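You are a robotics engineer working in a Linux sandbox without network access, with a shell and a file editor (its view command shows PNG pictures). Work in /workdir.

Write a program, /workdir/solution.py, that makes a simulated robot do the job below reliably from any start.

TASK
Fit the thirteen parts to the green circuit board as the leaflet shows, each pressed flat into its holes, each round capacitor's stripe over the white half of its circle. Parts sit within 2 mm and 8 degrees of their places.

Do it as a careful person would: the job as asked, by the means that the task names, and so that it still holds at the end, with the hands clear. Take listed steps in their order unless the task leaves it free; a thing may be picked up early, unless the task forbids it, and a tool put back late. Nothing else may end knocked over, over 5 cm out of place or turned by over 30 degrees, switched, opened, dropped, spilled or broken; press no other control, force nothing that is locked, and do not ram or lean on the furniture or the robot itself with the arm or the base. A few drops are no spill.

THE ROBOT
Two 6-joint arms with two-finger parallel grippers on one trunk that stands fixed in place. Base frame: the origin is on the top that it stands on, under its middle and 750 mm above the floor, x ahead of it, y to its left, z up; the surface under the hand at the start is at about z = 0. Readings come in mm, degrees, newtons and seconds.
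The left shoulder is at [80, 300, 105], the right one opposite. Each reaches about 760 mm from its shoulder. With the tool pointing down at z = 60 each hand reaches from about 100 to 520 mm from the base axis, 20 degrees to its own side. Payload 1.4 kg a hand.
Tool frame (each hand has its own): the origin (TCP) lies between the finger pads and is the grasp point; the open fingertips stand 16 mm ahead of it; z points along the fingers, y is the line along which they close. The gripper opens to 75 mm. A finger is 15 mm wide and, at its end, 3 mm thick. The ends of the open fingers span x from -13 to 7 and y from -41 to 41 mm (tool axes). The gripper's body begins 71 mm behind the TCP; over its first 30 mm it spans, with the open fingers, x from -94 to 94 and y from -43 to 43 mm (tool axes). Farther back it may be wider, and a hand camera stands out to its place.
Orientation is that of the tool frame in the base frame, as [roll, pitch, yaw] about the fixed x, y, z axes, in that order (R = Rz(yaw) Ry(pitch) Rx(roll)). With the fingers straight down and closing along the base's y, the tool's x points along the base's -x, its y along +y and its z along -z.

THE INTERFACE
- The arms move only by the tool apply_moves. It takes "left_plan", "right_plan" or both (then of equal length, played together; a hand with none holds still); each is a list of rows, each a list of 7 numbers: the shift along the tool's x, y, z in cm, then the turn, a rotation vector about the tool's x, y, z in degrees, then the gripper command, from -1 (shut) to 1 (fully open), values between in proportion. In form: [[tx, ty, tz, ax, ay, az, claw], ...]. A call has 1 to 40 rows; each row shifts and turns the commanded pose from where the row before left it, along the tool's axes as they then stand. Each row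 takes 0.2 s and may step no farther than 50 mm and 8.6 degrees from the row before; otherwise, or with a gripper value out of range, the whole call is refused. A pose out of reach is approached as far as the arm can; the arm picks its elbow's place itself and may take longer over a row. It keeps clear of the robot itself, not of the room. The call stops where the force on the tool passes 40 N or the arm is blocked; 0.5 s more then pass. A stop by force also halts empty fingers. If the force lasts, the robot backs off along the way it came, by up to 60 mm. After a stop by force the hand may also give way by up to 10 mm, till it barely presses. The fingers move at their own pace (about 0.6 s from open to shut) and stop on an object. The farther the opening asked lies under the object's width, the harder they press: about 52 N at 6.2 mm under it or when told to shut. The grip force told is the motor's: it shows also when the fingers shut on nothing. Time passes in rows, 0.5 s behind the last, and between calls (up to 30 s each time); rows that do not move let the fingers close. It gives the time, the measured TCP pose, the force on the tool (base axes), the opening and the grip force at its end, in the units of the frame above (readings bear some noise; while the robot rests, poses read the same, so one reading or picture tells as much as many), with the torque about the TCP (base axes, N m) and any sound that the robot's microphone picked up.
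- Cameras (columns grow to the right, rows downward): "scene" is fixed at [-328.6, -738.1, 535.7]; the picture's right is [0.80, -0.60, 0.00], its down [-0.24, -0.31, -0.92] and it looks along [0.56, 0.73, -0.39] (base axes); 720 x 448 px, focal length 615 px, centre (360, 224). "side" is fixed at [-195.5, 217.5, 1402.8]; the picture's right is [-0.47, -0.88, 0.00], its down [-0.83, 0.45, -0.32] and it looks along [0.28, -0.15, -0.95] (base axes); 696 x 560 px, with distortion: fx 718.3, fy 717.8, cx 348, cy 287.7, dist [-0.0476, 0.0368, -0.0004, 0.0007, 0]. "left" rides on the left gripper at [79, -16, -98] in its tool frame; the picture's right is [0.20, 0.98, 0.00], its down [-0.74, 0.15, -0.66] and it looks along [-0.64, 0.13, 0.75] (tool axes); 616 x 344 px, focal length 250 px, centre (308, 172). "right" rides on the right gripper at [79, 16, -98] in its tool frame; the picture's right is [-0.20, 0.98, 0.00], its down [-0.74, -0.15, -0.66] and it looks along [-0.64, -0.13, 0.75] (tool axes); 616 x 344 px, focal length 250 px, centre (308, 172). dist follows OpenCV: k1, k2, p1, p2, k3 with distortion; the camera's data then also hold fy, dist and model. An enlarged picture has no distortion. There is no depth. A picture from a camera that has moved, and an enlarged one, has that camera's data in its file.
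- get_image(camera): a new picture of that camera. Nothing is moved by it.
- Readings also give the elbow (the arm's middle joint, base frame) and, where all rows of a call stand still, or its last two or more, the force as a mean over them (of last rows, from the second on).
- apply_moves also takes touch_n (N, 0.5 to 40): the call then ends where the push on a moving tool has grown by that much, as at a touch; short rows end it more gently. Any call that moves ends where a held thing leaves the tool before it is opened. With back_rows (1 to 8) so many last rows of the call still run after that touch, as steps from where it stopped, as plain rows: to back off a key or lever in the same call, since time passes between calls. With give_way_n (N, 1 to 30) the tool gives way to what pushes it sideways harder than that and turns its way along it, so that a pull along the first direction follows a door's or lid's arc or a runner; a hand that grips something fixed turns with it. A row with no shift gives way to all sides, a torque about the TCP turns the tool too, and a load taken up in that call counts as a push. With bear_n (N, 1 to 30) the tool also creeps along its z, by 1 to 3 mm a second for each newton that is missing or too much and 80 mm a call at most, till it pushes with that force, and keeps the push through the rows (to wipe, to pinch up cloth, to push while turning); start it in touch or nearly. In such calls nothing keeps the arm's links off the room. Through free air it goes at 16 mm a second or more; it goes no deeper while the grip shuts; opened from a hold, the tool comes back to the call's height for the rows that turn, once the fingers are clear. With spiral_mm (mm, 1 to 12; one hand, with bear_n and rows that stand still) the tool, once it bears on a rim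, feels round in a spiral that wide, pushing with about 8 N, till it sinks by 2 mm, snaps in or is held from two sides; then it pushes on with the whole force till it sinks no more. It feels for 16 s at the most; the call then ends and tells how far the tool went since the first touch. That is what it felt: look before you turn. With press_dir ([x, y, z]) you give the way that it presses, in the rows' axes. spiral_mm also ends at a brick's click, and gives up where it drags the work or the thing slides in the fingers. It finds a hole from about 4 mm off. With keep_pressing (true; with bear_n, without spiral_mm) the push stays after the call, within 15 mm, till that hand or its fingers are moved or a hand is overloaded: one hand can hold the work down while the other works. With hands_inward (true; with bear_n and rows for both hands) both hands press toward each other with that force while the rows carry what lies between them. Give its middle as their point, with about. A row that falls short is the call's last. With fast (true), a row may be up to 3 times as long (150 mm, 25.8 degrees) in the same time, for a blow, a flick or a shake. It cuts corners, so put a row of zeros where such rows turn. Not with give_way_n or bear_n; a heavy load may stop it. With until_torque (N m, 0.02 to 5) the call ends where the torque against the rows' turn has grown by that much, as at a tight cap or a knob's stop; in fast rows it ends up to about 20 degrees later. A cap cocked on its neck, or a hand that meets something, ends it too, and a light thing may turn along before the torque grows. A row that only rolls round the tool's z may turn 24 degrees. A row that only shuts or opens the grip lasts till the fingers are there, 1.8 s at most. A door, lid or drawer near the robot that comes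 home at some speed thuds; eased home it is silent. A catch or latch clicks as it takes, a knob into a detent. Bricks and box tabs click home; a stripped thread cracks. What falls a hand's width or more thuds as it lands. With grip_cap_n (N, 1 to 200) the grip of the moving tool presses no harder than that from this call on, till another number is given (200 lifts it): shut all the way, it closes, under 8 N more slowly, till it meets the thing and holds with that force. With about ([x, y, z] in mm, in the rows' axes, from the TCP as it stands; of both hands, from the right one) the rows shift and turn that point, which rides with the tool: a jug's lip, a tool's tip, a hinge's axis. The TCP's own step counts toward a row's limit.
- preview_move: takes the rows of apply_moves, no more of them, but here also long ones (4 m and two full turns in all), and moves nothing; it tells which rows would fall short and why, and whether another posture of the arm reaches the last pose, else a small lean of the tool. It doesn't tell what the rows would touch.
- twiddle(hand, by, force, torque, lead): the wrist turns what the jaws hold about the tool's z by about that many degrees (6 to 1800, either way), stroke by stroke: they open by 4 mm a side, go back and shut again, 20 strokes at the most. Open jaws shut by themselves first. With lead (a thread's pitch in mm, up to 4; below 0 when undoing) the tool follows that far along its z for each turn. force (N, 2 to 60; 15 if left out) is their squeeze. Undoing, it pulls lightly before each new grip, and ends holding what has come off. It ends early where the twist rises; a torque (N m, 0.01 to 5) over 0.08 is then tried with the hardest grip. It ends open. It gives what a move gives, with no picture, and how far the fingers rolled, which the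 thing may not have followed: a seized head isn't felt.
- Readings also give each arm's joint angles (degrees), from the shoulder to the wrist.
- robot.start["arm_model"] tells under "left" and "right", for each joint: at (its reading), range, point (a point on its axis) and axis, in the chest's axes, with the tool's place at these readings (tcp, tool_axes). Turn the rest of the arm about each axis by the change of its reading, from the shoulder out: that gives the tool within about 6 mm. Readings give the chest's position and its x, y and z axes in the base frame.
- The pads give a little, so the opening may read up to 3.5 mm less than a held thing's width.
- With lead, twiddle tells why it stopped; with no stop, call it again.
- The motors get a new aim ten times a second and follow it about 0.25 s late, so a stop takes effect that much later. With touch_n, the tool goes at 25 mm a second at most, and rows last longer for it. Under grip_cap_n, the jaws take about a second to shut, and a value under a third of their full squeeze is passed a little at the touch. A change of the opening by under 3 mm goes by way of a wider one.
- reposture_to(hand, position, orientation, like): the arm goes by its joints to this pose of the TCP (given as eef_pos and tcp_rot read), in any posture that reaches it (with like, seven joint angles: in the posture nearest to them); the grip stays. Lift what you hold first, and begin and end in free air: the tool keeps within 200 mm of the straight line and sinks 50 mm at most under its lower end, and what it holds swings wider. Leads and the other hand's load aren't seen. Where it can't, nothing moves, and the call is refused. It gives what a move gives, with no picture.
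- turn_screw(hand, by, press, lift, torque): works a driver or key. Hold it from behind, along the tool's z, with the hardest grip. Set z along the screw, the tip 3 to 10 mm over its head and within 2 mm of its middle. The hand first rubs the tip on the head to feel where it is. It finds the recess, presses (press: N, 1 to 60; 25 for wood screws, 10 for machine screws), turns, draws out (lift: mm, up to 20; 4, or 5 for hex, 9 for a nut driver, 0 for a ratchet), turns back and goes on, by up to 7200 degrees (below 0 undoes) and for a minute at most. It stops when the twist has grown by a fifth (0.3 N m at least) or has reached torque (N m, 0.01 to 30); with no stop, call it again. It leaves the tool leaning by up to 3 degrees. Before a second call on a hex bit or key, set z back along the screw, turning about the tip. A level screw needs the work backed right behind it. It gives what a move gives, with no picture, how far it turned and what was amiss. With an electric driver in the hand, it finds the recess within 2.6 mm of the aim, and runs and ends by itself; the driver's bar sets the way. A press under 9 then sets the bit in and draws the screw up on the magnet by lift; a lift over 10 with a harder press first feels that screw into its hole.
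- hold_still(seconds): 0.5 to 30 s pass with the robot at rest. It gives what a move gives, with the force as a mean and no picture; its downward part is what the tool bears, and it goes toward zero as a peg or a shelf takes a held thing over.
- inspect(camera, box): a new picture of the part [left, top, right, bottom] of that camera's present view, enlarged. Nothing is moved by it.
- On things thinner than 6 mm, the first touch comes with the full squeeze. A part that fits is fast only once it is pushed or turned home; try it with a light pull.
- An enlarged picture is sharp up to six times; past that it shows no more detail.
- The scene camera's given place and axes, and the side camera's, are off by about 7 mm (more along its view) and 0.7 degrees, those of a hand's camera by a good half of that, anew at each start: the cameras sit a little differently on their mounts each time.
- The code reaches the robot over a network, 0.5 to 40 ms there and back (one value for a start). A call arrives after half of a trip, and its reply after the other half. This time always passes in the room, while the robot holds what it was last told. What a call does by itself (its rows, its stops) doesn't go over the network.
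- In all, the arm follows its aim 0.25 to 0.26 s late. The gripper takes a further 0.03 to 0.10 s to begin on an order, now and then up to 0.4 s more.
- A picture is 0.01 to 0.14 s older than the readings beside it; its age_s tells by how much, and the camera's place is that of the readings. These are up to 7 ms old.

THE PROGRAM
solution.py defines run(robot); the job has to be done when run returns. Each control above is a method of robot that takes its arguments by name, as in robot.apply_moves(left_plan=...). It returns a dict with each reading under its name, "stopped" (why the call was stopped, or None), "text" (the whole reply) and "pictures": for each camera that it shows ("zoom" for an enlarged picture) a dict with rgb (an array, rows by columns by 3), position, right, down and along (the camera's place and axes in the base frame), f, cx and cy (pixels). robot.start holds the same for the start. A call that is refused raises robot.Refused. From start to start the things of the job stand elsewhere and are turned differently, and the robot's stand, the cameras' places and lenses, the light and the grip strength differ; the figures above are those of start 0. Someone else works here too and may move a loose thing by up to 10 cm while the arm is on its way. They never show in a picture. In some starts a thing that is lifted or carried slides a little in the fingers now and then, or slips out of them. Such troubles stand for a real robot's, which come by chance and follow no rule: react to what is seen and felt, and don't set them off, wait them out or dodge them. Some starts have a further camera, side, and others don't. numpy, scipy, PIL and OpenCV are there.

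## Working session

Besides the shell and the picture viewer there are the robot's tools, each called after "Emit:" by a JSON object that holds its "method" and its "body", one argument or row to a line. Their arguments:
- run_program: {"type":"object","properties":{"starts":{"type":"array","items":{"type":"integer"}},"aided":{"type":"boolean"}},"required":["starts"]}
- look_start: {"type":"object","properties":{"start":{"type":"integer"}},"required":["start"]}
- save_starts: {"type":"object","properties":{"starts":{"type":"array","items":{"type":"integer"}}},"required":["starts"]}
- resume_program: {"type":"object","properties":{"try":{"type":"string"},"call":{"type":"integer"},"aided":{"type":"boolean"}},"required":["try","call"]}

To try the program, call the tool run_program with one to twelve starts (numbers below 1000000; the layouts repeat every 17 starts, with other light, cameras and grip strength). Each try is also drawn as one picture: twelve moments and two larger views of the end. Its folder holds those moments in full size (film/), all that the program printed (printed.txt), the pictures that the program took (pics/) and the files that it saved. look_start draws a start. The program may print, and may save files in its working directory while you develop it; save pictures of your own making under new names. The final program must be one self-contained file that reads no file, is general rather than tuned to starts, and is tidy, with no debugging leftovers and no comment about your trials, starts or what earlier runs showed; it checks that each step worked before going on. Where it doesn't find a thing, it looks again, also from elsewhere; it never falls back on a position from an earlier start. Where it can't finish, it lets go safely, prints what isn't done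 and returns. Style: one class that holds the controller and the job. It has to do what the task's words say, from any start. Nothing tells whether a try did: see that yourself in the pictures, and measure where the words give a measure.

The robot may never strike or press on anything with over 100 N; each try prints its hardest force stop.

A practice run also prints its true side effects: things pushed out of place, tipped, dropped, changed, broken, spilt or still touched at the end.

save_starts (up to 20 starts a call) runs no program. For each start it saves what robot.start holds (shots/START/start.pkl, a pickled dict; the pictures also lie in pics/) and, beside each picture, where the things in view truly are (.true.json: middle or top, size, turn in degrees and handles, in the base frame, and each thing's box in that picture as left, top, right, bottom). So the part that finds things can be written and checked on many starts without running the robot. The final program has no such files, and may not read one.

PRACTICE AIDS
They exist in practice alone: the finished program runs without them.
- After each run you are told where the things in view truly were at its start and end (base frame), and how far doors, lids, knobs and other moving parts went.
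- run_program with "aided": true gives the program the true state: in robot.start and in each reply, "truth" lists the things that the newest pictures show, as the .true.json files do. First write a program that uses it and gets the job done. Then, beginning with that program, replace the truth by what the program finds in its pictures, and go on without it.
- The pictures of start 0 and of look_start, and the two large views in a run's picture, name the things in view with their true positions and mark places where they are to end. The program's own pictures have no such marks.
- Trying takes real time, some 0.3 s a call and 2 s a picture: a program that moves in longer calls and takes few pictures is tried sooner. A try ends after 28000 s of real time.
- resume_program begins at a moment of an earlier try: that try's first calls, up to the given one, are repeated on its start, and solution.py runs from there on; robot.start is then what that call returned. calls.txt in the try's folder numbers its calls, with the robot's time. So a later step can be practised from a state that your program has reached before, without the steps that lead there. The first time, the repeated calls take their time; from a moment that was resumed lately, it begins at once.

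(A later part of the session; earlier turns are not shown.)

```bash
cd /workdir; cat src/a_geom.py src/b_shapes.py
```

```text
import time
from types import SimpleNamespace as Record

import cv2
import numpy as np
from scipy.spatial import ConvexHull
from scipy.spatial.transform import Rotation

# Units: millimetres and degrees. A pose is a 4 x 4 matrix; most helpers take stacks of them.
HANDS = ("left", "right")
SIDE = {"left": 1.0, "right": -1.0}
OTHER = {"left": "right", "right": "left"}
UP = np.array([0.0, 0.0, 1.0])


# ---------------------------------------------------------------- poses

def unit(v):
    v = np.asarray(v, float)
    return v / np.maximum(np.linalg.norm(v, axis=-1, keepdims=True), 1e-12)


def rot(vec):
    """Rotation matrices of rotation vectors."""
    vec = np.radians(np.asarray(vec, float))
    if vec.ndim == 1:
        return cv2.Rodrigues(vec)[0]
    return Rotation.from_rotvec(vec.reshape(-1, 3)).as_matrix().reshape(vec.shape + (3,))


def rotvec(R):
    """Rotation vectors of rotation matrices or poses."""
    R = np.asarray(R)[..., :3, :3]
    return Rotation.from_matrix(R.reshape(-1, 3, 3)).as_rotvec(degrees=True).reshape(R.shape[:-1])


def pose(R=None, p=(0, 0, 0)):
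    R = np.eye(3) if R is None else np.asarray(R, float)
    p = np.asarray(p, float)
    T = np.zeros(np.broadcast_shapes(R.shape[:-2], p.shape[:-1]) + (4, 4))
    T[..., :3, :3], T[..., :3, 3], T[..., 3, 3] = R, p, 1.0
    return T


def shift(*p):
    return pose(None, np.ravel(p))


def turn(*vec):
    return pose(rot(np.ravel(vec)))


def twist(x):
    """Pose of six numbers: a shift and a rotation vector."""
    x = np.asarray(x, float)
    return pose(rot(x[..., 3:]), x[..., :3])


def untwist(T):
    return np.concatenate([T[..., :3, 3], rotvec(T)], -1)


def inv(T):
    R = np.swapaxes(T[..., :3, :3], -1, -2)
    return pose(R, -(R @ T[..., :3, 3:])[..., 0])


def carry(T, points):
    """Points (n x 3) taken through a pose or a stack of poses."""
    return np.asarray(points, float) @ np.swapaxes(T[..., :3, :3], -1, -2) + T[..., None, :3, 3]


def angle_between(A, B):
    trace = np.einsum("...ij,...ij->...", A[..., :3, :3], B[..., :3, :3])
    return np.degrees(np.arccos(np.clip((trace - 1) / 2, -1, 1)))


def distance(A, B):
    return np.linalg.norm(A[..., :3, 3] - B[..., :3, 3], axis=-1)


def blend(A, B, t):
    """Poses on the straight way from A to B at the fractions t."""
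    t = np.asarray(t, float)[:, None]
    return pose(A[:3, :3] @ rot(t * rotvec(inv(A) @ B)), A[:3, 3] + t * (B[:3, 3] - A[:3, 3]))


def wrap(degrees):
    return (degrees + 180.0) % 360.0 - 180.0


# ---------------------------------------------------------------- the arms

BASE_X, BASE_Y, SHOULDER_X, SHOULDER_Z = 60.0, 300.0, 20.0, 105.0
UPPER_ARM, FOREARM, WRIST = 264.0, (245.0, 60.0), 74.0
WRIST_TO_TCP = np.array([44.0, 0.0, 166.3])
JOINT_LOW = np.array([-148.0, -88.0, 2.0, -88.0, 2.0, -118.0])
JOINT_HIGH = np.array([173.0, 118.0, 175.0, 88.0, 178.0, 118.0])
JOINT_COLUMNS = [0, 1, 3, 4, 5, 6]
TOOL_AXES = np.array([[0.0, 0.0, 1.0], [0.0, 1.0, 0.0], [-1.0, 0.0, 0.0]])
TOOL_DOWN = np.diag([-1.0, 1.0, -1.0])


def axis_rot(axis, degrees):
    a = np.radians(degrees)
    c, s = np.cos(a), np.sin(a)
    i, j = (axis + 1) % 3, (axis + 2) % 3
    R = np.zeros(np.shape(a) + (3, 3))
    R[..., axis, axis], R[..., i, i], R[..., j, j], R[..., j, i], R[..., i, j] = 1.0, c, c, s, -s
    return R


def chain(hand, q):
    """Tool pose, a point on each joint's axis, and the axes, at the joint angles q."""
    q = np.asarray(q, float)
    s = SIDE[hand]
    R0 = axis_rot(2, -s * q[..., 0])
    R1 = R0 @ axis_rot(1, q[..., 1])
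    R2 = R0 @ axis_rot(1, q[..., 1] + q[..., 2] - 90)
    R3 = R0 @ axis_rot(1, q[..., 1] + q[..., 2] + q[..., 3] - 90)
    R4 = R3 @ axis_rot(2, s * (q[..., 4] - 90))
    R5 = R4 @ axis_rot(0, -s * q[..., 5]) @ TOOL_AXES
    base = np.broadcast_to([BASE_X, s * BASE_Y, SHOULDER_Z], R0.shape[:-1])
    shoulder = base + SHOULDER_X * R0[..., 0]
    elbow = shoulder + UPPER_ARM * R1[..., 2]
    pitch = elbow + FOREARM[0] * R2[..., 0] + FOREARM[1] * R2[..., 2]
    wrist = pitch + WRIST * R3[..., 0]
    points = np.stack([base, shoulder, elbow, pitch, wrist, wrist], -2)
    axes = np.stack([-s * R0[..., 2], R0[..., 1], R0[..., 1], R0[..., 1], s * R3[..., 2], -s * R4[..., 0]], -2)
    return pose(R5, wrist + R5 @ WRIST_TO_TCP), points, axes


def forward(hand, q):
    return chain(hand, q)[0]


def inverse(hand, T):
    """Joint angles of tool poses, and how far these lie inside the joints' ranges (below 0: outside)."""
    s = SIDE[hand]
    R = T[..., :3, :3]
    wrist = T[..., :3, 3] - R @ WRIST_TO_TCP - [BASE_X, s * BASE_Y, SHOULDER_Z]
    yaw = np.degrees(np.arctan2(wrist[..., 1], wrist[..., 0]))
    local = axis_rot(2, -yaw) @ R @ TOOL_AXES.T
    swing = np.degrees(np.arcsin(np.clip(local[..., 1, 0], -1, 1)))
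    pitch = 70 + wrap(np.degrees(np.arctan2(-local[..., 2, 0], local[..., 0, 0])) - 70)
    roll = np.degrees(np.arctan2(-local[..., 1, 2], local[..., 1, 1]))
    out = np.hypot(wrist[..., 0], wrist[..., 1]) - SHOULDER_X - WRIST * np.cos(np.radians(pitch))
    rise = wrist[..., 2] + WRIST * np.sin(np.radians(pitch))
    fore = np.hypot(*FOREARM)
    cosine = (out ** 2 + rise ** 2 - UPPER_ARM ** 2 - fore ** 2) / (2 * UPPER_ARM * fore)
    bend = np.arccos(np.clip(cosine, -1, 1))
    lean = np.degrees(np.arctan2(out, rise) - np.arctan2(fore * np.sin(bend), UPPER_ARM + fore * np.cos(bend)))
    elbow = np.degrees(bend + np.arctan2(FOREARM[1], FOREARM[0]))
    q = np.stack([-s * yaw, lean, elbow, pitch + 90 - lean - elbow, 90 + s * swing, -s * roll], -1)
    room = np.minimum(q - JOINT_LOW, JOINT_HIGH - q).min(-1)
    return q, np.minimum(room, np.where(np.abs(cosine) < 1, np.degrees(bend) - 12, -1e3 * np.abs(cosine)))


def gravity_torque(hand, q):
    """Rough torque (N m) of the arm's own weight about each joint."""
    T, points, axes = chain(hand, q)
    grip = carry(T, [[-40, 0, -85]])[..., 0, :]
    centres = [(points[..., k, :] + points[..., k + 1, :]) / 2 for k in (1, 2, 3)] + [points[..., 5, :], grip]
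    torque = np.zeros(np.shape(q))
    for last, (mass, centre) in enumerate(zip((1.2, 0.9, 0.45, 0.4, 0.6), centres), 2):
        lever = np.cross(centre[..., None, :] - points, -UP)
        torque[..., :last] += 9.81e-3 * mass * (lever * axes).sum(-1)[..., :last]
    return torque


def camera_mount(hand):
    """The hand camera's designed pose in the tool frame."""
    s = SIDE[hand]
    right = unit([0.2030 * s, 0.9792, 0.0])
    along = unit([-0.6429, 0.1333 * s, 0.7543])
    along = unit(along - right * (along @ right))
    return pose(np.stack([right, np.cross(along, right), along], 1), [79.0, -16.0 * s, -98.0])


# ---------------------------------------------------------------- shapes

PAINTS = ("dark", "metal", "light", "yellow", "blue", "green", "cream", "copper", "red")
PIN_LENGTH, PIN_RADIUS = 4.7, 0.48


def corners(x, y, z):
    """The corners of a box; each span is a pair or a half width."""
    spans = [(-s, s) if np.isscalar(s) else s for s in (x, y, z)]
    return np.array(np.meshgrid(*spans, indexing="ij"), float).reshape(3, -1).T


def bevelled(x, y, z, bevel):
    points = corners(x, y, z)
    inward = bevel * np.sign(points.mean(0) - points)
    return np.concatenate([points + inward * keep for keep in 1 - np.eye(3)])


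def lathe(profile, at=(0, 0, 0), axis=2, sides=32):
    """The points of a round body, from (radius, height) pairs."""
    a = (np.arange(sides) + 0.5) * 2 * np.pi / sides
    rings = [np.c_[r * np.cos(a), r * np.sin(a), np.full(sides, h)] for r, h in profile]
    return np.roll(np.concatenate(rings), axis + 1, axis=1) + at


def faces_of(points):
    """The planes that bound a convex body: rows (n, d), with n . x + d below 0 inside."""
    return np.unique(ConvexHull(points).equations.round(5), axis=0)


def bundle(bodies):
    """Convex bodies, each given by its planes, packed for ray tests."""
    return Record(planes=np.concatenate(bodies).astype(np.float32), first=np.cumsum([0] + [len(b) for b in bodies[:-1]]))


def hidden(pack, points, eye, grow):
    """Which points a packed set of bodies, grown by a margin, hides from the eye."""
    normals, offsets = pack.planes[:, :3], pack.planes[:, 3:] - np.float32(grow)
    here = normals @ points.T.astype(np.float32) + offsets
    there = normals @ eye.astype(np.float32)[:, None] + offsets
    crossing = here / (here - there + np.float32(1e-9))
    enter = np.where(here > 0, np.where(there > 0, 2, crossing), 0)
    leave = np.where(there > 0, crossing, 1)
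    return (np.maximum.reduceat(enter, pack.first) < np.minimum.reduceat(leave, pack.first)).any(0)


def piece(points, paint, outline=1.0, crease=0.4, hides=True):
    """A convex piece of a model. Its outline and its creases count by these weights."""
    return Record(points=np.asarray(points, float), paint=paint, outline=outline, crease=crease, hides=hides)


def pins(*places):
    profile = [(0.1, -PIN_LENGTH), (PIN_RADIUS, 1.2 - PIN_LENGTH), (PIN_RADIUS, 0.0)]
    return [piece(lathe(profile, (x, y, 0), sides=8), "metal", 1.6, 0.0, False) for x, y in places]


def mark(start, end, normal):
    """A line between two paints on a model's face, as rows of its edge table."""
    count = max(1, round(np.linalg.norm(end - start) / 0.9))
    points = start + (np.arange(count)[:, None] + 0.5) / count * (end - start)
    return np.c_[points, np.tile(np.r_[unit(end - start), normal, normal, 0.0, 1.2], (count, 1))]


def build_model(pieces, marks=(), spacing=0.9):
    """Sample points on the edges and the faces of the pieces.

    An edge row holds a point, a direction, the two faces' normals, and its weights as outline and as crease.
    A spot row holds a point, a normal, an area and a paint.
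    """
    edges, spots = list(marks), []
    rng = np.random.default_rng(0)
    for p in pieces:
        hull = ConvexHull(p.points)
        normals = hull.equations[:, :3]
        one, corner = np.divmod(np.arange(hull.neighbors.size), 3)
        two = hull.neighbors.ravel()
        fold = (normals[one] * normals[two]).sum(1)
        keep = (one < two) & (fold < 0.9995)
        one, two, corner, fold = one[keep], two[keep], corner[keep], fold[keep]
        start = p.points[hull.simplices[one, (corner + 1) % 3]]
        along = p.points[hull.simplices[one, (corner + 2) % 3]] - start
        length = np.linalg.norm(along, axis=1)
        count = np.maximum(1, np.round(length / spacing)).astype(int)
        k = np.repeat(np.arange(len(count)), count)
        t = (np.arange(len(k)) - (np.cumsum(count) - count)[k] + 0.5) / count[k]
        share = np.minimum(length / count, 2 * spacing)[k] * (length[k] > 0.35)
        edges.append(np.c_[start[k] + t[:, None] * along[k], unit(along)[k], normals[one[k]], normals[two[k]],
                           share * p.outline, share * p.crease * (fold[k] < 0.85)])
        triangles = p.points[hull.simplices]
        area = np.linalg.norm(np.cross(triangles[:, 1] - triangles[:, 0], triangles[:, 2] - triangles[:, 0]), axis=1) / 2
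        count = int(np.ceil(area.sum() / 4))
        k = np.searchsorted(np.cumsum(area), (np.arange(count) + 0.5) * area.sum() / count)
        places = np.einsum("nc,ncd->nd", rng.dirichlet(np.ones(3), count), triangles[k])
        spots.append(np.c_[places, normals[k], np.full(count, area.sum() / count), np.full(count, PAINTS.index(p.paint))])
    edges, spots = np.concatenate(edges), np.concatenate(spots)
    cloud = np.concatenate([p.points for p in pieces])
    middle = (cloud.min(0) + cloud.max(0)) / 2
    return Record(edges=edges[edges[:, 12] + edges[:, 13] > 0], spots=spots, middle=middle, sketches=None,
                  radius=np.linalg.norm(cloud - middle, axis=1).max(),
                  body=bundle([faces_of(p.points) for p in pieces if p.hides]))
```

```bash
cd /workdir; cat src/c_parts.py
```

```text
# ---------------------------------------------------------------- the parts and the fingers

# For each kind: the size of its body, its pins, the paint that marks it out, and whether it is round.
# A part's origin is the middle of its underside; fitted, its axes are the board's.
KINDS = {"terminal": ((12, 16, 15), ((-2, -3.8), (-2, 3.8)), "green", False),
         "inlet": ((16, 24, 15), ((5, -4.3), (5, 4.3)), "dark", False),
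         "varistor": ((8, 18, 20), ((0, -3.8), (0, 3.8)), "blue", False),
         "film capacitor": ((10, 26, 19), ((0, -11), (0, 11)), "yellow", False),
         "coil": ((13.2, 13.2, 22), ((-3, 0), (3, 0)), "copper", True),
         "choke": ((24, 18, 23.5), ((-6.5, -5), (6.5, -5), (-6.5, 5), (6.5, 5)), "copper", False),
         "small capacitor": ((12.6, 12.6, 25), ((-2.5, 0), (2.5, 0)), "green", True),
         "transformer": ((36, 38, 30), ((-8, 15), (8, 15), (-13, -15), (13, -15)), "yellow", False),
         "large capacitor": ((25, 25, 32), ((-5, 0), (5, 0)), "dark", True),
         "silver heat sink": ((36, 14, 32), ((-14, 1), (14, 1), (0, -4.6)), "metal", False),
         "black heat sink": ((36, 14, 32), ((-14, 1), (14, 1), (0, -4.6)), "dark", False)}
STRIPE = 36.0


def capacitor_model(radius, height, disc, sleeve, stripe, legs):
    """A can with a crimped rim and a bright lid, its stripe toward -x."""
    can = [(radius - 0.55, 2.75), (radius, 3.6), (radius, height - 0.75), (radius - 0.75, height)]
    rim = [(radius - 0.75, 0.0), (radius, 0.75), (radius, 2.0), (radius - 0.55, 2.75)]
    pieces = [piece(lathe(can), sleeve), piece(lathe(rim), sleeve, crease=0.0),
              piece(lathe([(disc, height - 1), (disc, height + 0.15)]), "light", 1.2, 1.2, False)]
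    marks = []
    for out in axis_rot(2, [180 - STRIPE, 180 + STRIPE])[:, :, 0]:
        side, lid = out * (radius + 0.1), UP * (height + 0.1)
        marks += [mark(side + 3.8 * UP, side + (height - 0.8) * UP, out), mark(lid + disc * out, lid + (radius - 0.8) * out, UP)]
    model = build_model(pieces + legs, marks)
    x, y, z = model.spots[:, :3].T
    out = np.hypot(x, y)
    model.spots[(x < -out * np.cos(np.radians(STRIPE))) & (out > disc) & (z > 0.2), 7] = PAINTS.index(stripe)
    return model


def part_model(name):
    """What a kind of part looks like."""
    legs, paint = pins(*KINDS[name][1]), KINDS[name][2]
    if name == "small capacitor":
        return capacitor_model(6.4, 25.2, 4.0, paint, "cream", legs)
    if name == "large capacitor":
        return capacitor_model(12.5, 32.1, 7.8, paint, "light", legs)
    if name == "film capacitor":
        pieces = [piece(bevelled(5.02, 13.05, (0, 19.35), 0.8), paint)]
    elif name == "varistor":
        pieces = [piece(bevelled(4.02, 9.04, (0, 20.35), 0.8), paint)]
    elif name == "terminal":
        pieces = [piece(bevelled(6.04, 8.05, (0, 15.3), 0.8), paint)]
        for y in (-3.83, 3.83):
            pieces += [piece(lathe([(2.5, 14.5), (2.5, 15.6)], (-2, y, 0), sides=12), "metal", 1.2, 1.2, False),
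                       piece(corners((5, 6.15), (y - 2.2, y + 2.2), (2.5, 8.1)), "dark", 1.2, 1.2, False)]
    elif name == "inlet":
        pieces = [piece(bevelled((-1, 8.03), 12.05, (0, 15.2), 0.5), paint),
                  piece(bevelled((-8.03, -1), 12.05, (0, 15.2), 0.25), paint),
                  piece(corners((-8.1, -7), 10.1, (3.0, 13.0)), paint, 0.7, 0.7, False)]
        pieces += [piece(corners((3, 8.25), (y - 1.45, y + 1.45), (0, 15.4)), "metal", 1.2, 0.3, False) for y in (-4.3, 4.3)]
    elif name == "choke":
        pieces = [piece(bevelled(12.03, 9.03, (0, 3.2), 0.3), "dark"), piece(bevelled(12.1, 2.5, (20.5, 23.55), 0.3), "dark")]
        pieces += [piece(corners((x - 0.5, x + 0.5), 9, (3.2, 20.4)), "dark", 0.7, 0.2) for x in (-8.8, 0, 8.8)]
        pieces += [piece(lathe([(8.1, x - 3.9), (8.1, x + 3.9)], (0, 0, 11.8), 0, 24), paint) for x in (-4.4, 4.4)]
        pieces += [piece(corners((x - 1.2, x + 1.2), 2.5, (3.2, 20.5)), "dark", 0.7, 0.3) for x in (-10.7, 10.7)]
    elif name == "transformer":
        pieces = [piece(bevelled(17, 19, (0, 4.8), 0.4), "dark"), piece(bevelled(18, 13, (4.8, 30.1), 1.2), paint),
                  piece(np.r_[corners(11.1, 12.4, (7, 26.8)), corners(6.5, 17.6, (10, 24))], paint, 0.4, 0.0),
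                  piece(lathe([(2.8, 29), (2.8, 30.3)], (-12, -9.25, 0), sides=16), "red", 3.0, 3.0, False)]
    elif name == "coil":
        pieces = [piece(lathe([(6.15, 0), (6.55, 0.4), (6.55, 2.7)]), "dark"),
                  piece(lathe([(6.5, 2.7), (6.5, 18.7)]), paint, crease=0.1),
                  piece(lathe([(4.1, 18.7), (4.1, 21.35), (3.6, 21.85)], sides=24), "dark")]
    else:
        pieces = [piece(bevelled(18, (-2.2, 0.6), (0, 32.15), 0.2), paint), piece(bevelled(7.8, (-6.9, -2.2), (4, 24.2), 0.3), "dark"),
                  piece(lathe([(2.6, -7.9), (2.6, -6.9)], (0, 0, 19.4), 1, 16), "metal", hides=False)]
        pieces += [piece(corners((x - 0.6, x + 0.6), (0.6, 6.85), (0, 32.15)), paint, 0.5, 0.15) for x in np.linspace(-17.4, 17.4, 7)]
        pieces += [piece(corners((x - 0.5, x + 0.5), (-4.9, -4.3), (0, 4)), "metal", 0.4, 0.0, False) for x in (-5.4, 0, 5.4)]
    return build_model(pieces + legs)


def resting_poses(cloud, weight_at):
    """The poses in which a convex body stays put on a level floor."""
    hull = ConvexHull(cloud)
    poses = []
    for plane in np.unique(hull.equations.round(4), axis=0):
        face = cloud[np.abs(cloud @ plane[:3] + plane[3]) < 0.02]
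        axis = np.cross(plane[:3], -UP)
        tilt = np.degrees(np.arccos(np.clip(-plane[2], -1, 1)))
        T = pose(rot(tilt * (unit(axis) if np.linalg.norm(axis) > 1e-6 else np.array([1.0, 0, 0]))), [0, 0, -plane[3]])
        outline = cv2.convexHull(carry(T, face)[:, :2].astype(np.float32))
        if cv2.pointPolygonTest(outline, tuple(carry(T, [weight_at])[0, :2]), True) > 0.3:
            poses.append(T)
    return np.array(poses)


def build_kind(name):
    size, places, paint, is_round = KINDS[name]
    size = np.array(size, float)
    centre = np.array([0, 0, size[2] / 2])
    flips = [(0, 0, 0), (180, 0, 0)] + ([] if is_round else [(0, 180, 0), (0, 0, 180)])
    twins = twist([(0, 0, 0) + f for f in flips])
    if is_round:
        twins = (twins[:, None] @ pose(axis_rot(2, np.arange(0, 360, 10.0)))).reshape(-1, 4, 4)
        body = lathe([(size[0] / 2, 0), (size[0] / 2, size[2])], sides=12)
    else:
        body = corners(size[0] / 2, size[1] / 2, (0, size[2]))
        for axis in range(3):
            if abs(size[axis - 1] - size[axis - 2]) < 2.5:
                twins = np.concatenate([twins, twins @ turn(90 * np.eye(3)[axis])])
    tips = np.array([(x, y, -PIN_LENGTH) for x, y in places])
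    rests = resting_poses(np.r_[body, tips], centre)
    if name == "large capacitor":
        rests = np.concatenate([rests, [shift(0, 0, PIN_LENGTH)] * 4])
    either_way = name in ("film capacitor", "varistor", "coil", "choke")
    return Record(name=name, size=size, centre=centre, paint=paint, round=is_round, body=body, tips=tips,
                  model=part_model(name), twins=shift(centre) @ twins @ shift(-centre),
                  rests=np.concatenate([rests, [np.eye(4)]]), symmetries=pose(axis_rot(2, [0.0, 180.0][:1 + either_way])))


# Cuts through a finger from its tip back: z, least and most x, and y of its inner and outer face beyond half the opening.
FINGER = np.array([(16.0, -6.5, 6.0, 0.0, 2.2), (1.0, -20.0, 6.2, 0.2, 4.4), (-11.0, -31.0, 6.4, 0.7, 6.6),
                   (-30.0, -50.0, 6.6, 1.8, 14.0), (-43.0, -70.0, 6.8, 2.6, 20.0), (-52.0, -94.0, 7.0, 3.2, 24.0),
                   (-70.0, -94.0, 7.0, 4.0, 24.0)])


def finger_points(width, side, cuts):
    return np.array([(x, side * (width / 2 + y), z) for z, *spans in FINGER[cuts] for x in spans[:2] for y in spans[2:]])


def finger_screen(width):
    """The fingers and the gripper's body as they hide things, in the tool frame."""
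    bodies = [finger_points(width, side, cuts) for side in (-1, 1) for cuts in ([0, 1, 2], [2, 3], [3, 4, 5, 6])]
    return bundle([faces_of(b) for b in bodies + [corners((-94, 7), 43, (-95, -62))]])


def finger_model(width):
    """The outline of the fingers' ends, in the tool frame."""
    model = build_model([piece(finger_points(width, side, cuts), "dark", 1.0, 0.0) for side in (-1, 1) for cuts in ([0, 1, 2], [2, 3])])
    e = model.edges
    model.edges = e[(e[:, 2] > 15.9) | ((np.abs(e[:, 5]) > 0.3) & (e[:, 2] > -26))]
    model.edges[model.edges[:, 2] > 15.9, 12] *= 4
    model.middle = np.array([0.0, 0.0, 10.0])
    return model
```

```bash
cd /workdir; cat src/d_fit.py src/e_search.py
```

```text
# ---------------------------------------------------------------- fitting a model to pictures

def project(view, points):
    """Pixels and depths of points."""
    local = (points - view.camera[:3, 3]) @ view.camera[:3, :3]
    depth = np.maximum(local[..., 2], 1e-3)
    return local[..., :2] / depth[..., None] * view.f + view.centre, depth


def sample(image, pixels):
    pixels = pixels.astype(np.float32)
    return cv2.remap(image, pixels[..., 0], pixels[..., 1], cv2.INTER_LINEAR, borderMode=cv2.BORDER_REPLICATE)


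def in_picture(view, pixels, border=2):
    return ((pixels >= border) & (pixels <= np.array(view.rgb.shape[1::-1]) - 1 - border)).all(-1)


def tones(view):
    """The picture as brightness and two colour differences, evened out for its exposure."""
    if view.tones is None:
        root = np.sqrt(view.rgb.astype(np.float32) + 8)
        mix = np.array([[0.3, 0.5, 0.2], [1.0, -1.0, 0.0], [0.5, 0.5, -1.0]], np.float32)
        view.tones = cv2.GaussianBlur(cv2.transform(root / np.median(root[::8, ::8]), mix), (0, 0), 0.9)
    return view.tones


def seen_edges(model, eye):
    """Points, directions and weights of the edges that show from an eye, in the model's frame."""
    e = model.edges
    ray = eye - e[:, :3]
    one, two = (ray * e[:, 6:9]).sum(1) > 0, (ray * e[:, 9:12]).sum(1) > 0
    weight = np.where(one != two, e[:, 12], e[:, 13] * one)
    k = np.flatnonzero(weight)
    k = k[~hidden(model.body, e[k, :3], eye, -0.05)]
    return e[k, :3], e[k, 3:6], weight[k] * np.linalg.norm(np.cross(e[k, 3:6], unit(ray[k])), axis=1)


def seen_spots(model, eye):
    """Points, seen areas and paints of the face spots that show from an eye."""
    s = model.spots
    facing = (unit(eye - s[:, :3]) * s[:, 3:6]).sum(1)
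    k = np.flatnonzero(facing > 0.15)
    k = k[~hidden(model.body, s[k, :3], eye, -0.05)]
    return s[k, :3], s[k, 6] * facing[k], s[k, 7].astype(int)


def unscreened(view, points):
    clear = np.ones(len(points), bool)
    for frame, pack in view.screens:
        back = inv(frame)
        clear &= ~hidden(pack, carry(back, points), carry(back, [view.camera[:3, 3]])[0], 0.6)
    return clear


def trace_edges(model, T, view, slide, reach, thin=1):
    """Look across each of the model's edges for steps in the picture, up to reach mm to each side."""
    points, along, weight = (a[::thin] for a in seen_edges(model, carry(inv(T), [view.camera[:3, 3]])[0]))
    points, along = carry(T, points) + view.camera[:3, :2] @ slide, along @ T[:3, :3].T
    pixels, depth = project(view, points)
    keep = in_picture(view, pixels, 4) & unscreened(view, points)
    if keep.sum() < 6:
        return None
    points, along, weight, pixels, depth = (a[keep] for a in (points, along, weight * thin, pixels, depth))
    across = unit(np.cross(along, points - view.camera[:3, 3]))
    scale = (view.f / depth)[:, None]
    normal = unit(across @ view.camera[:3, :2])
    gain = np.linalg.norm(across @ view.camera[:3, :2], axis=1)
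    step = max(reach / 16, 0.7 / scale.mean())
    offsets = step * np.arange(-np.ceil(reach / step) - 2, np.ceil(reach / step) + 3)
    line = pixels[:, None] + (normal * scale)[:, None] * offsets[:, None]
    side = (normal[:, ::-1] * [1, -1] * scale * 0.35)[:, None]
    rows = [sample(tones(view), line + k * side) for k in (-1, 0, 1)]
    mean = (rows[0] + rows[1] + rows[2]) / 3
    rise = ((mean[:, 2:] - mean[:, :-2]) ** 2).sum(-1)
    stray = ((rows[2] - rows[0])[:, 1:-1] ** 2).sum(-1) * (step / 0.35) ** 2
    slope = np.sqrt(np.maximum(rise - stray, 0)) / min(1.0, 2 * step * scale.mean() / 3)
    before, peak, after = slope[:, :-2], slope[:, 1:-1], slope[:, 2:]
    strength = np.where((peak > before) & (peak >= after), peak ** 2 / (peak ** 2 + EDGE_STEP ** 2), 0)
    best = np.argsort(-strength, axis=1)[:, :6]
    before, peak, after, strength = (np.take_along_axis(a, best, 1) for a in (before, peak, after, strength))
    offset = offsets[2:-2][best] + step * np.clip((before - after) / (2 * (before + after - 2 * peak) - 1e-9), -0.5, 0.5)
    return Record(points=points, across=across / gain[:, None], weight=weight, offset=offset, strength=strength, pixels=pixels)


EDGE_STEP = 0.035
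FINE = ((0.9, 0.3, 0.15), (0.7, 0.15, 0.11))
WIDE = ((3.2, 1.6, 0.9), (2.2, 0.9, 0.5), (1.4, 0.5, 0.3))


def refine(model, T, views, stages, prior=None, slides=None):
    """Pull a model's pose onto the edges in the views.

    Each stage is (reach, first spread, last spread) in mm. The prior is a pose with an information matrix for
    shifts of the model's middle and turns about it. Each view may slide sideways by its own doubt.
    """
    slides = np.zeros((len(views), 2)) if slides is None else slides.copy()
    size = 6 + slides.size
    hold = np.repeat([1 / v.doubt ** 2 for v in views], 2)
    for reach, first, last in stages:
        centre = carry(T, [model.middle])[0]
        rows, traces = [], []
        for k, view in enumerate(views):
            trace = trace_edges(model, T, view, slides[k], reach, 2 if reach > 1.5 else 1)
            if trace:
                J = np.zeros((len(trace.points), size))
                J[:, :3], J[:, 3:6] = trace.across, np.radians(np.cross(trace.points - centre, trace.across))
                J[:, 6 + 2 * k:8 + 2 * k] = trace.across @ view.camera[:3, :2]
                rows.append(J)
                traces.append(trace)
        if not traces:
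            return None
        J = np.concatenate(rows)
        weight, offset, strength = (np.concatenate([getattr(t, n) for t in traces]) for n in ("weight", "offset", "strength"))
        base, pull = np.diag(np.r_[[1e-3] * 3, [3e-4] * 3, hold]), np.r_[np.zeros(6), -hold * slides.ravel()]
        if prior:
            wanted = np.r_[carry(prior[0], [model.middle])[0] - centre, rotvec(prior[0] @ inv(T))]
            base[:6, :6] += prior[1]
            pull[:6] = prior[1] @ wanted
        x = np.zeros(size)
        for spread in np.geomspace(first, last, 4):
            match = strength * np.exp(-0.5 * ((offset - (J @ x)[:, None]) / spread) ** 2)
            match *= (weight / (match.sum(1) + 0.3) / (4 * spread ** 2))[:, None]
            information = base + (J.T * match.sum(1)) @ J
            x = np.linalg.solve(information, pull + J.T @ (match * offset).sum(1))
        T = shift(centre + x[:3]) @ turn(x[3:6]) @ shift(-centre) @ T
        slides += x[6:].reshape(-1, 2)
    support = (strength * np.exp(-0.5 * ((offset - (J @ x)[:, None]) / max(last, 0.16)) ** 2)).max(1)
    return Record(pose=T, slides=slides, support=support @ weight / weight.sum(), length=weight.sum(),
                  evidence=(support - 0.36) @ weight, spread=np.linalg.inv(information)[:6, :6])


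# ---------------------------------------------------------------- searching for a model's pose

def ramp(x, low, high):
    return np.clip((x - low) / (high - low), 0, 1)


def paint_odds(rgb, white, level):
    """For each paint, how much each pixel's colour speaks for it, from -1 to 1.

    white is the bench's tint in this camera, level its brightness in this picture.
    """
    hue, tint, value = cv2.split(cv2.cvtColor((rgb.astype(np.float32) + 3) / white.astype(np.float32), cv2.COLOR_RGB2HSV))
    bright = value / level

    def coloured(middle, half, least, full):
        return ramp(np.abs(wrap(hue - middle)), half + 10, half) * ramp(tint, least, full)

    grey = ramp(tint, 0.42, 0.25)
    glare = ramp(rgb.min(-1), 200, 235)
    odds = {"dark": grey * (1.7 * ramp(bright, 0.9, 0.4) + 0.3) - 1,
            "metal": grey * (1 + 0.3 * ramp(bright, 1.1, 1.4)) - 1,
            "light": grey * (0.4 + 0.6 * ramp(bright, 0.4, 0.8) + 0.6 * ramp(bright, 1.0, 1.4)) - 1,
            "yellow": np.maximum(2 * coloured(52, 14, 0.1, 0.3), 1.2 * glare) - 1,
            "blue": 2 * coloured(208, 12, 0.2, 0.4) - 1,
            "green": 2 * coloured(132, 25, 0.12, 0.3) - 1,
            "cream": np.maximum(2 * coloured(50, 16, 0.1, 0.22), glare) - 1,
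            "copper": 2 * coloured(20, 12, 0.2, 0.4) - 1,
            "red": 2 * coloured(358, 10, 0.3, 0.5) - 1}
    return np.stack([odds[name] for name in PAINTS], -1).astype(np.float32)


def close_up(view, centre, half, grain=0.25):
    """A square cut from a view, aimed at a point and so many mm to the pixel there."""
    eye = view.camera[:3, 3]
    along = unit(centre - eye)
    right = unit(np.cross(view.camera[:3, 1], along))
    size = 2 * int(half / grain)
    cut = Record(camera=pose(np.stack([right, np.cross(along, right), along], 1), eye),
                 f=np.linalg.norm(centre - eye) / grain, centre=np.full(2, size / 2 - 0.5))
    lens = [np.array([[v.f, 0, v.centre[0]], [0, v.f, v.centre[1]], [0, 0, 1]]) for v in (view, cut)]
    warp = lens[0] @ view.camera[:3, :3].T @ cut.camera[:3, :3] @ np.linalg.inv(lens[1])
    flags = cv2.INTER_LINEAR | cv2.WARP_INVERSE_MAP
    cut.rgb, cut.tones = (cv2.warpPerspective(a, warp, (size, size), flags=flags, borderMode=cv2.BORDER_REPLICATE)
                          for a in (view.rgb, tones(view)))
    steps = np.linspace(-half, half, 48)
    grid = centre + (steps[:, None, None] * cut.camera[:3, 1] + steps[:, None] * right).reshape(-1, 3)
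    valid = (in_picture(view, project(view, grid)[0]) & unscreened(view, grid)).reshape(48, 48).astype(np.uint8)
    cut.valid = cv2.resize(cv2.erode(valid, np.ones((3, 3))), (size, size), interpolation=cv2.INTER_NEAREST).astype(np.float32)
    return cut


def cue_maps(view, centre, half):
    """Coarse maps of edge directions and of paints around a point."""
    cut = close_up(view, centre, half)
    gx, gy = (cv2.Sobel(cut.tones, cv2.CV_32F, *d, scale=0.25) for d in ((1, 0), (0, 1)))
    field = np.dstack([(gx * gx - gy * gy).sum(-1), 2 * (gx * gy).sum(-1)])
    field *= (cut.valid / (np.linalg.norm(field, axis=-1) + 2 * EDGE_STEP ** 2))[..., None]
    size = (len(field) // 2,) * 2
    field, rgb, valid = (cv2.resize(a, size, interpolation=cv2.INTER_AREA) for a in (field, cut.rgb, cut.valid))
    value = (rgb / view.white).max(-1)
    grey = (valid > 0.5) & ((rgb / view.white).min(-1) > 0.8 * value)
    level = np.percentile(value[grey], 65) if grey.sum() > 50 else np.median(value)
    paints = paint_odds(rgb, view.white, level) * valid[..., None]
    lines = []
    for blur in (3.2, 1.6):
        spread = cv2.GaussianBlur(field, (0, 0), blur) * (1.7 * blur)
        spread /= np.maximum(np.linalg.norm(spread, axis=-1, keepdims=True), 1)
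        lines.append(np.dstack([spread, valid]))
    return Record(camera=cut.camera, f=cut.f / 2, centre=np.full(2, size[0] / 2 - 0.5), size=size[0], lines=lines,
                  paints=paints, soft_paints=cv2.blur(paints, (5, 5)))


def spiral_directions(count):
    k = np.arange(count) + 0.5
    z, a = 1 - 2 * k / count, k * np.pi * (3 - 5 ** 0.5)
    return np.c_[np.sqrt(1 - z * z) * np.cos(a), np.sqrt(1 - z * z) * np.sin(a), z]


OUTLOOKS = spiral_directions(140).astype(np.float32)
PAINT_WORTH = 0.12


def sketches(model):
    """For each way to look at a model, a few points that stand for its edges and faces."""
    if model.sketches is None:
        def spread(weight, count):
            return np.searchsorted(np.cumsum(weight), (np.arange(count) + 0.5) * weight.sum() / count)

        rows = []
        for outlook in OUTLOOKS:
            points, along, weight = seen_edges(model, model.middle + 170 * outlook)
            spots, area, paint = seen_spots(model, model.middle + 170 * outlook)
            e, s = spread(weight, 48), spread(area, 32)
            rows.append((np.r_[points[e] - model.middle, spots[s] - model.middle, along[e]].T, weight.sum(), area.sum(), paint[s]))
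        columns = [np.array(c) for c in zip(*rows)]
        model.sketches = Record(points=columns[0].astype(np.float32), length=columns[1], area=columns[2], paint=columns[3])
    return model.sketches


def rough_scores(model, turns, middles, maps, level):
    """How well many poses of a model, given by their turns and middles, fit the coarse maps."""
    sketch = sketches(model)
    total = np.zeros(len(turns))
    for m in maps:
        R = (m.camera[:3, :3].T @ turns).astype(np.float32)
        t = ((middles - m.camera[:3, 3]) @ m.camera[:3, :3]).astype(np.float32)
        outlook = np.argmin(np.einsum("ni,nij->nj", t, R) @ OUTLOOKS.T, axis=1)
        local = R @ sketch.points[outlook]
        points = local[:, :, :80] + t[:, :, None]
        pixels = np.clip(points[:, :2] * (np.float32(m.f) / points[:, 2:]) + np.float32(m.size / 2), 0, m.size - 1).astype(np.int32)
        index = pixels[:, 1] * m.size + pixels[:, 0]
        dx, dy = local[:, 0, 80:], local[:, 1, 80:]
        line = m.lines[level].reshape(-1, 3).take(index[:, :48], axis=0)
        fit = (line[..., 0] * (dy * dy - dx * dx) - 2 * line[..., 1] * dx * dy) / (dx * dx + dy * dy + 1e-3) - 0.25 * line[..., 2]
        paint = m.soft_paints.ravel().take(index[:, 48:] * len(PAINTS) + sketch.paint[outlook])
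        total += fit.mean(1) * sketch.length[outlook] + PAINT_WORTH * paint.mean(1) * sketch.area[outlook]
    return total


def climb(model, turns, middles, maps, rng, keep=6, swing=12.0):
    """Improve the best of many trial poses by random steps; gives the best few that differ, and their scores."""
    scores = rough_scores(model, turns, middles, maps, 0)
    for count, level, size in ((40, 0, 1.0), (30, 0, 0.7), (20, 1, 0.45), (12, 1, 0.3), (keep, 1, 0.0)):
        order, chosen = np.argsort(-scores)[:400], []
        while len(order) and len(chosen) < count:
            k = order[0]
            chosen.append(k)
            near = angle_between(turns[order], turns[k]) < 1.2 * swing
            order = order[~(near & (np.linalg.norm(middles[order] - middles[k], axis=1) < 4))]
        turns, middles, scores = turns[chosen], middles[chosen], scores[chosen]
        if size:
            steps = rng.normal(size=(len(chosen), 28, 6)) * size * rng.uniform(0.2, 1, (len(chosen), 28, 1))
            steps[:, 0] = 0
            turns = (rot(steps[..., 3:] * swing) @ turns[:, None]).reshape(-1, 3, 3)
            middles = (steps[..., :3] * 3 + middles[:, None]).reshape(-1, 3)
            scores = rough_scores(model, turns, middles, maps, level)
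    return pose(turns, middles - turns @ model.middle), scores


def best_slides(model, T, views, maps):
    """For each view, the sideways shift at which the model fits its coarse map best."""
    slides = []
    for view, m in zip(views, maps):
        steps = np.linspace(-3, 3, 15) * view.doubt
        grid = np.stack(np.meshgrid(steps, steps), -1).reshape(-1, 2)
        middles = carry(T, [model.middle]) + grid @ view.camera[:3, :2].T
        scores = rough_scores(model, np.tile(T[:3, :3], (len(grid), 1, 1)), middles, [m], 1)
        slides.append(grid[np.argmax(scores - 1.5 * ((grid / view.doubt) ** 2).sum(1))])
    return np.array(slides)


def paint_score(model, fit, maps):
    """The colours' evidence for a fitted pose, and the area that it rests on."""
    total = seen = 0.0
    for m, slide in zip(maps, fit.slides):
        spots, area, paint = seen_spots(model, carry(inv(fit.pose), [m.camera[:3, 3]])[0])
        pixels = project(m, carry(fit.pose, spots) + m.camera[:3, :2] @ slide)[0]
        x, y = np.clip(np.round(pixels), 0, m.size - 1).astype(int).T
        total += m.paints[y, x, paint] @ (area * np.where(paint == PAINTS.index("red"), 4, 1))
        seen += m.lines[0][y, x, 2] @ area
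    return total, max(seen, 1.0)


def polish(model, T, views, maps, stages, prior=None, slides=None):
    fit = refine(model, T, views, stages, prior, best_slides(model, T, views, maps) if slides is None else slides)
    if fit:
        total, seen = paint_score(model, fit, maps)
        fit.colour, fit.score = total / seen, fit.evidence + PAINT_WORTH * total
    return fit


def best_fit(fits):
    return max(filter(None, fits), key=lambda fit: fit.score, default=None)


def settle_twins(kind, fit, views, maps):
    """Try the poses in which a part's body looks alike, and keep the best; its lead tells how clear that is."""
    model = kind.model
    poses = fit.pose @ kind.twins
    if kind.round:
        scores = rough_scores(model, poses[:, :3, :3], carry(poses, [model.middle])[:, 0], maps, 1).reshape(2, -1)
        peaks = (scores >= np.roll(scores, 1, 1)) & (scores >= np.roll(scores, -1, 1))
        poses = poses.reshape(2, -1, 4, 4)[np.arange(2)[:, None], np.argsort(np.where(peaks, -scores, 1e9))[:, :3]].reshape(-1, 4, 4)
    fits = [fit] + [polish(model, T, views, maps, WIDE[2:] + FINE[:1], slides=fit.slides) for T in poses]
    best = best_fit(fits)
    rival = best_fit(f for f in fits if f and angle_between(f.pose, best.pose @ kind.symmetries).min() > 25)
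    lead = best.score - (rival.score if rival else 0)
    best = polish(model, best.pose, views, maps, FINE, slides=best.slides)
    if best:
        best.lead = lead
    return best


def rough_poses(kind, maps, centre, floor, rng, doubt=4.0, count=2400):
    """Likely poses of a part that lies about a point, most of them at rest on a floor of that height."""
    rests = kind.rests[rng.integers(len(kind.rests), size=count)]
    middles = centre + doubt * rng.normal(size=(count, 3))
    middles[:, 2] = floor + carry(rests, [kind.model.middle])[:, 0, 2]
    turns = axis_rot(2, rng.uniform(0, 360, count)) @ rests[:, :3, :3]
    askew = count // 3
    turns[:askew] = rot(22 * rng.normal(size=(askew, 3))) @ turns[:askew]
    middles[:askew, 2] += rng.uniform(0, 10, askew)
    return climb(kind.model, turns, middles, maps, rng)


def find_pose(kind, views, maps, poses):
    fit = best_fit(polish(kind.model, T, views, maps, WIDE[1:] + FINE[:1]) for T in poses)
    return fit and settle_twins(kind, fit, views, maps)
```

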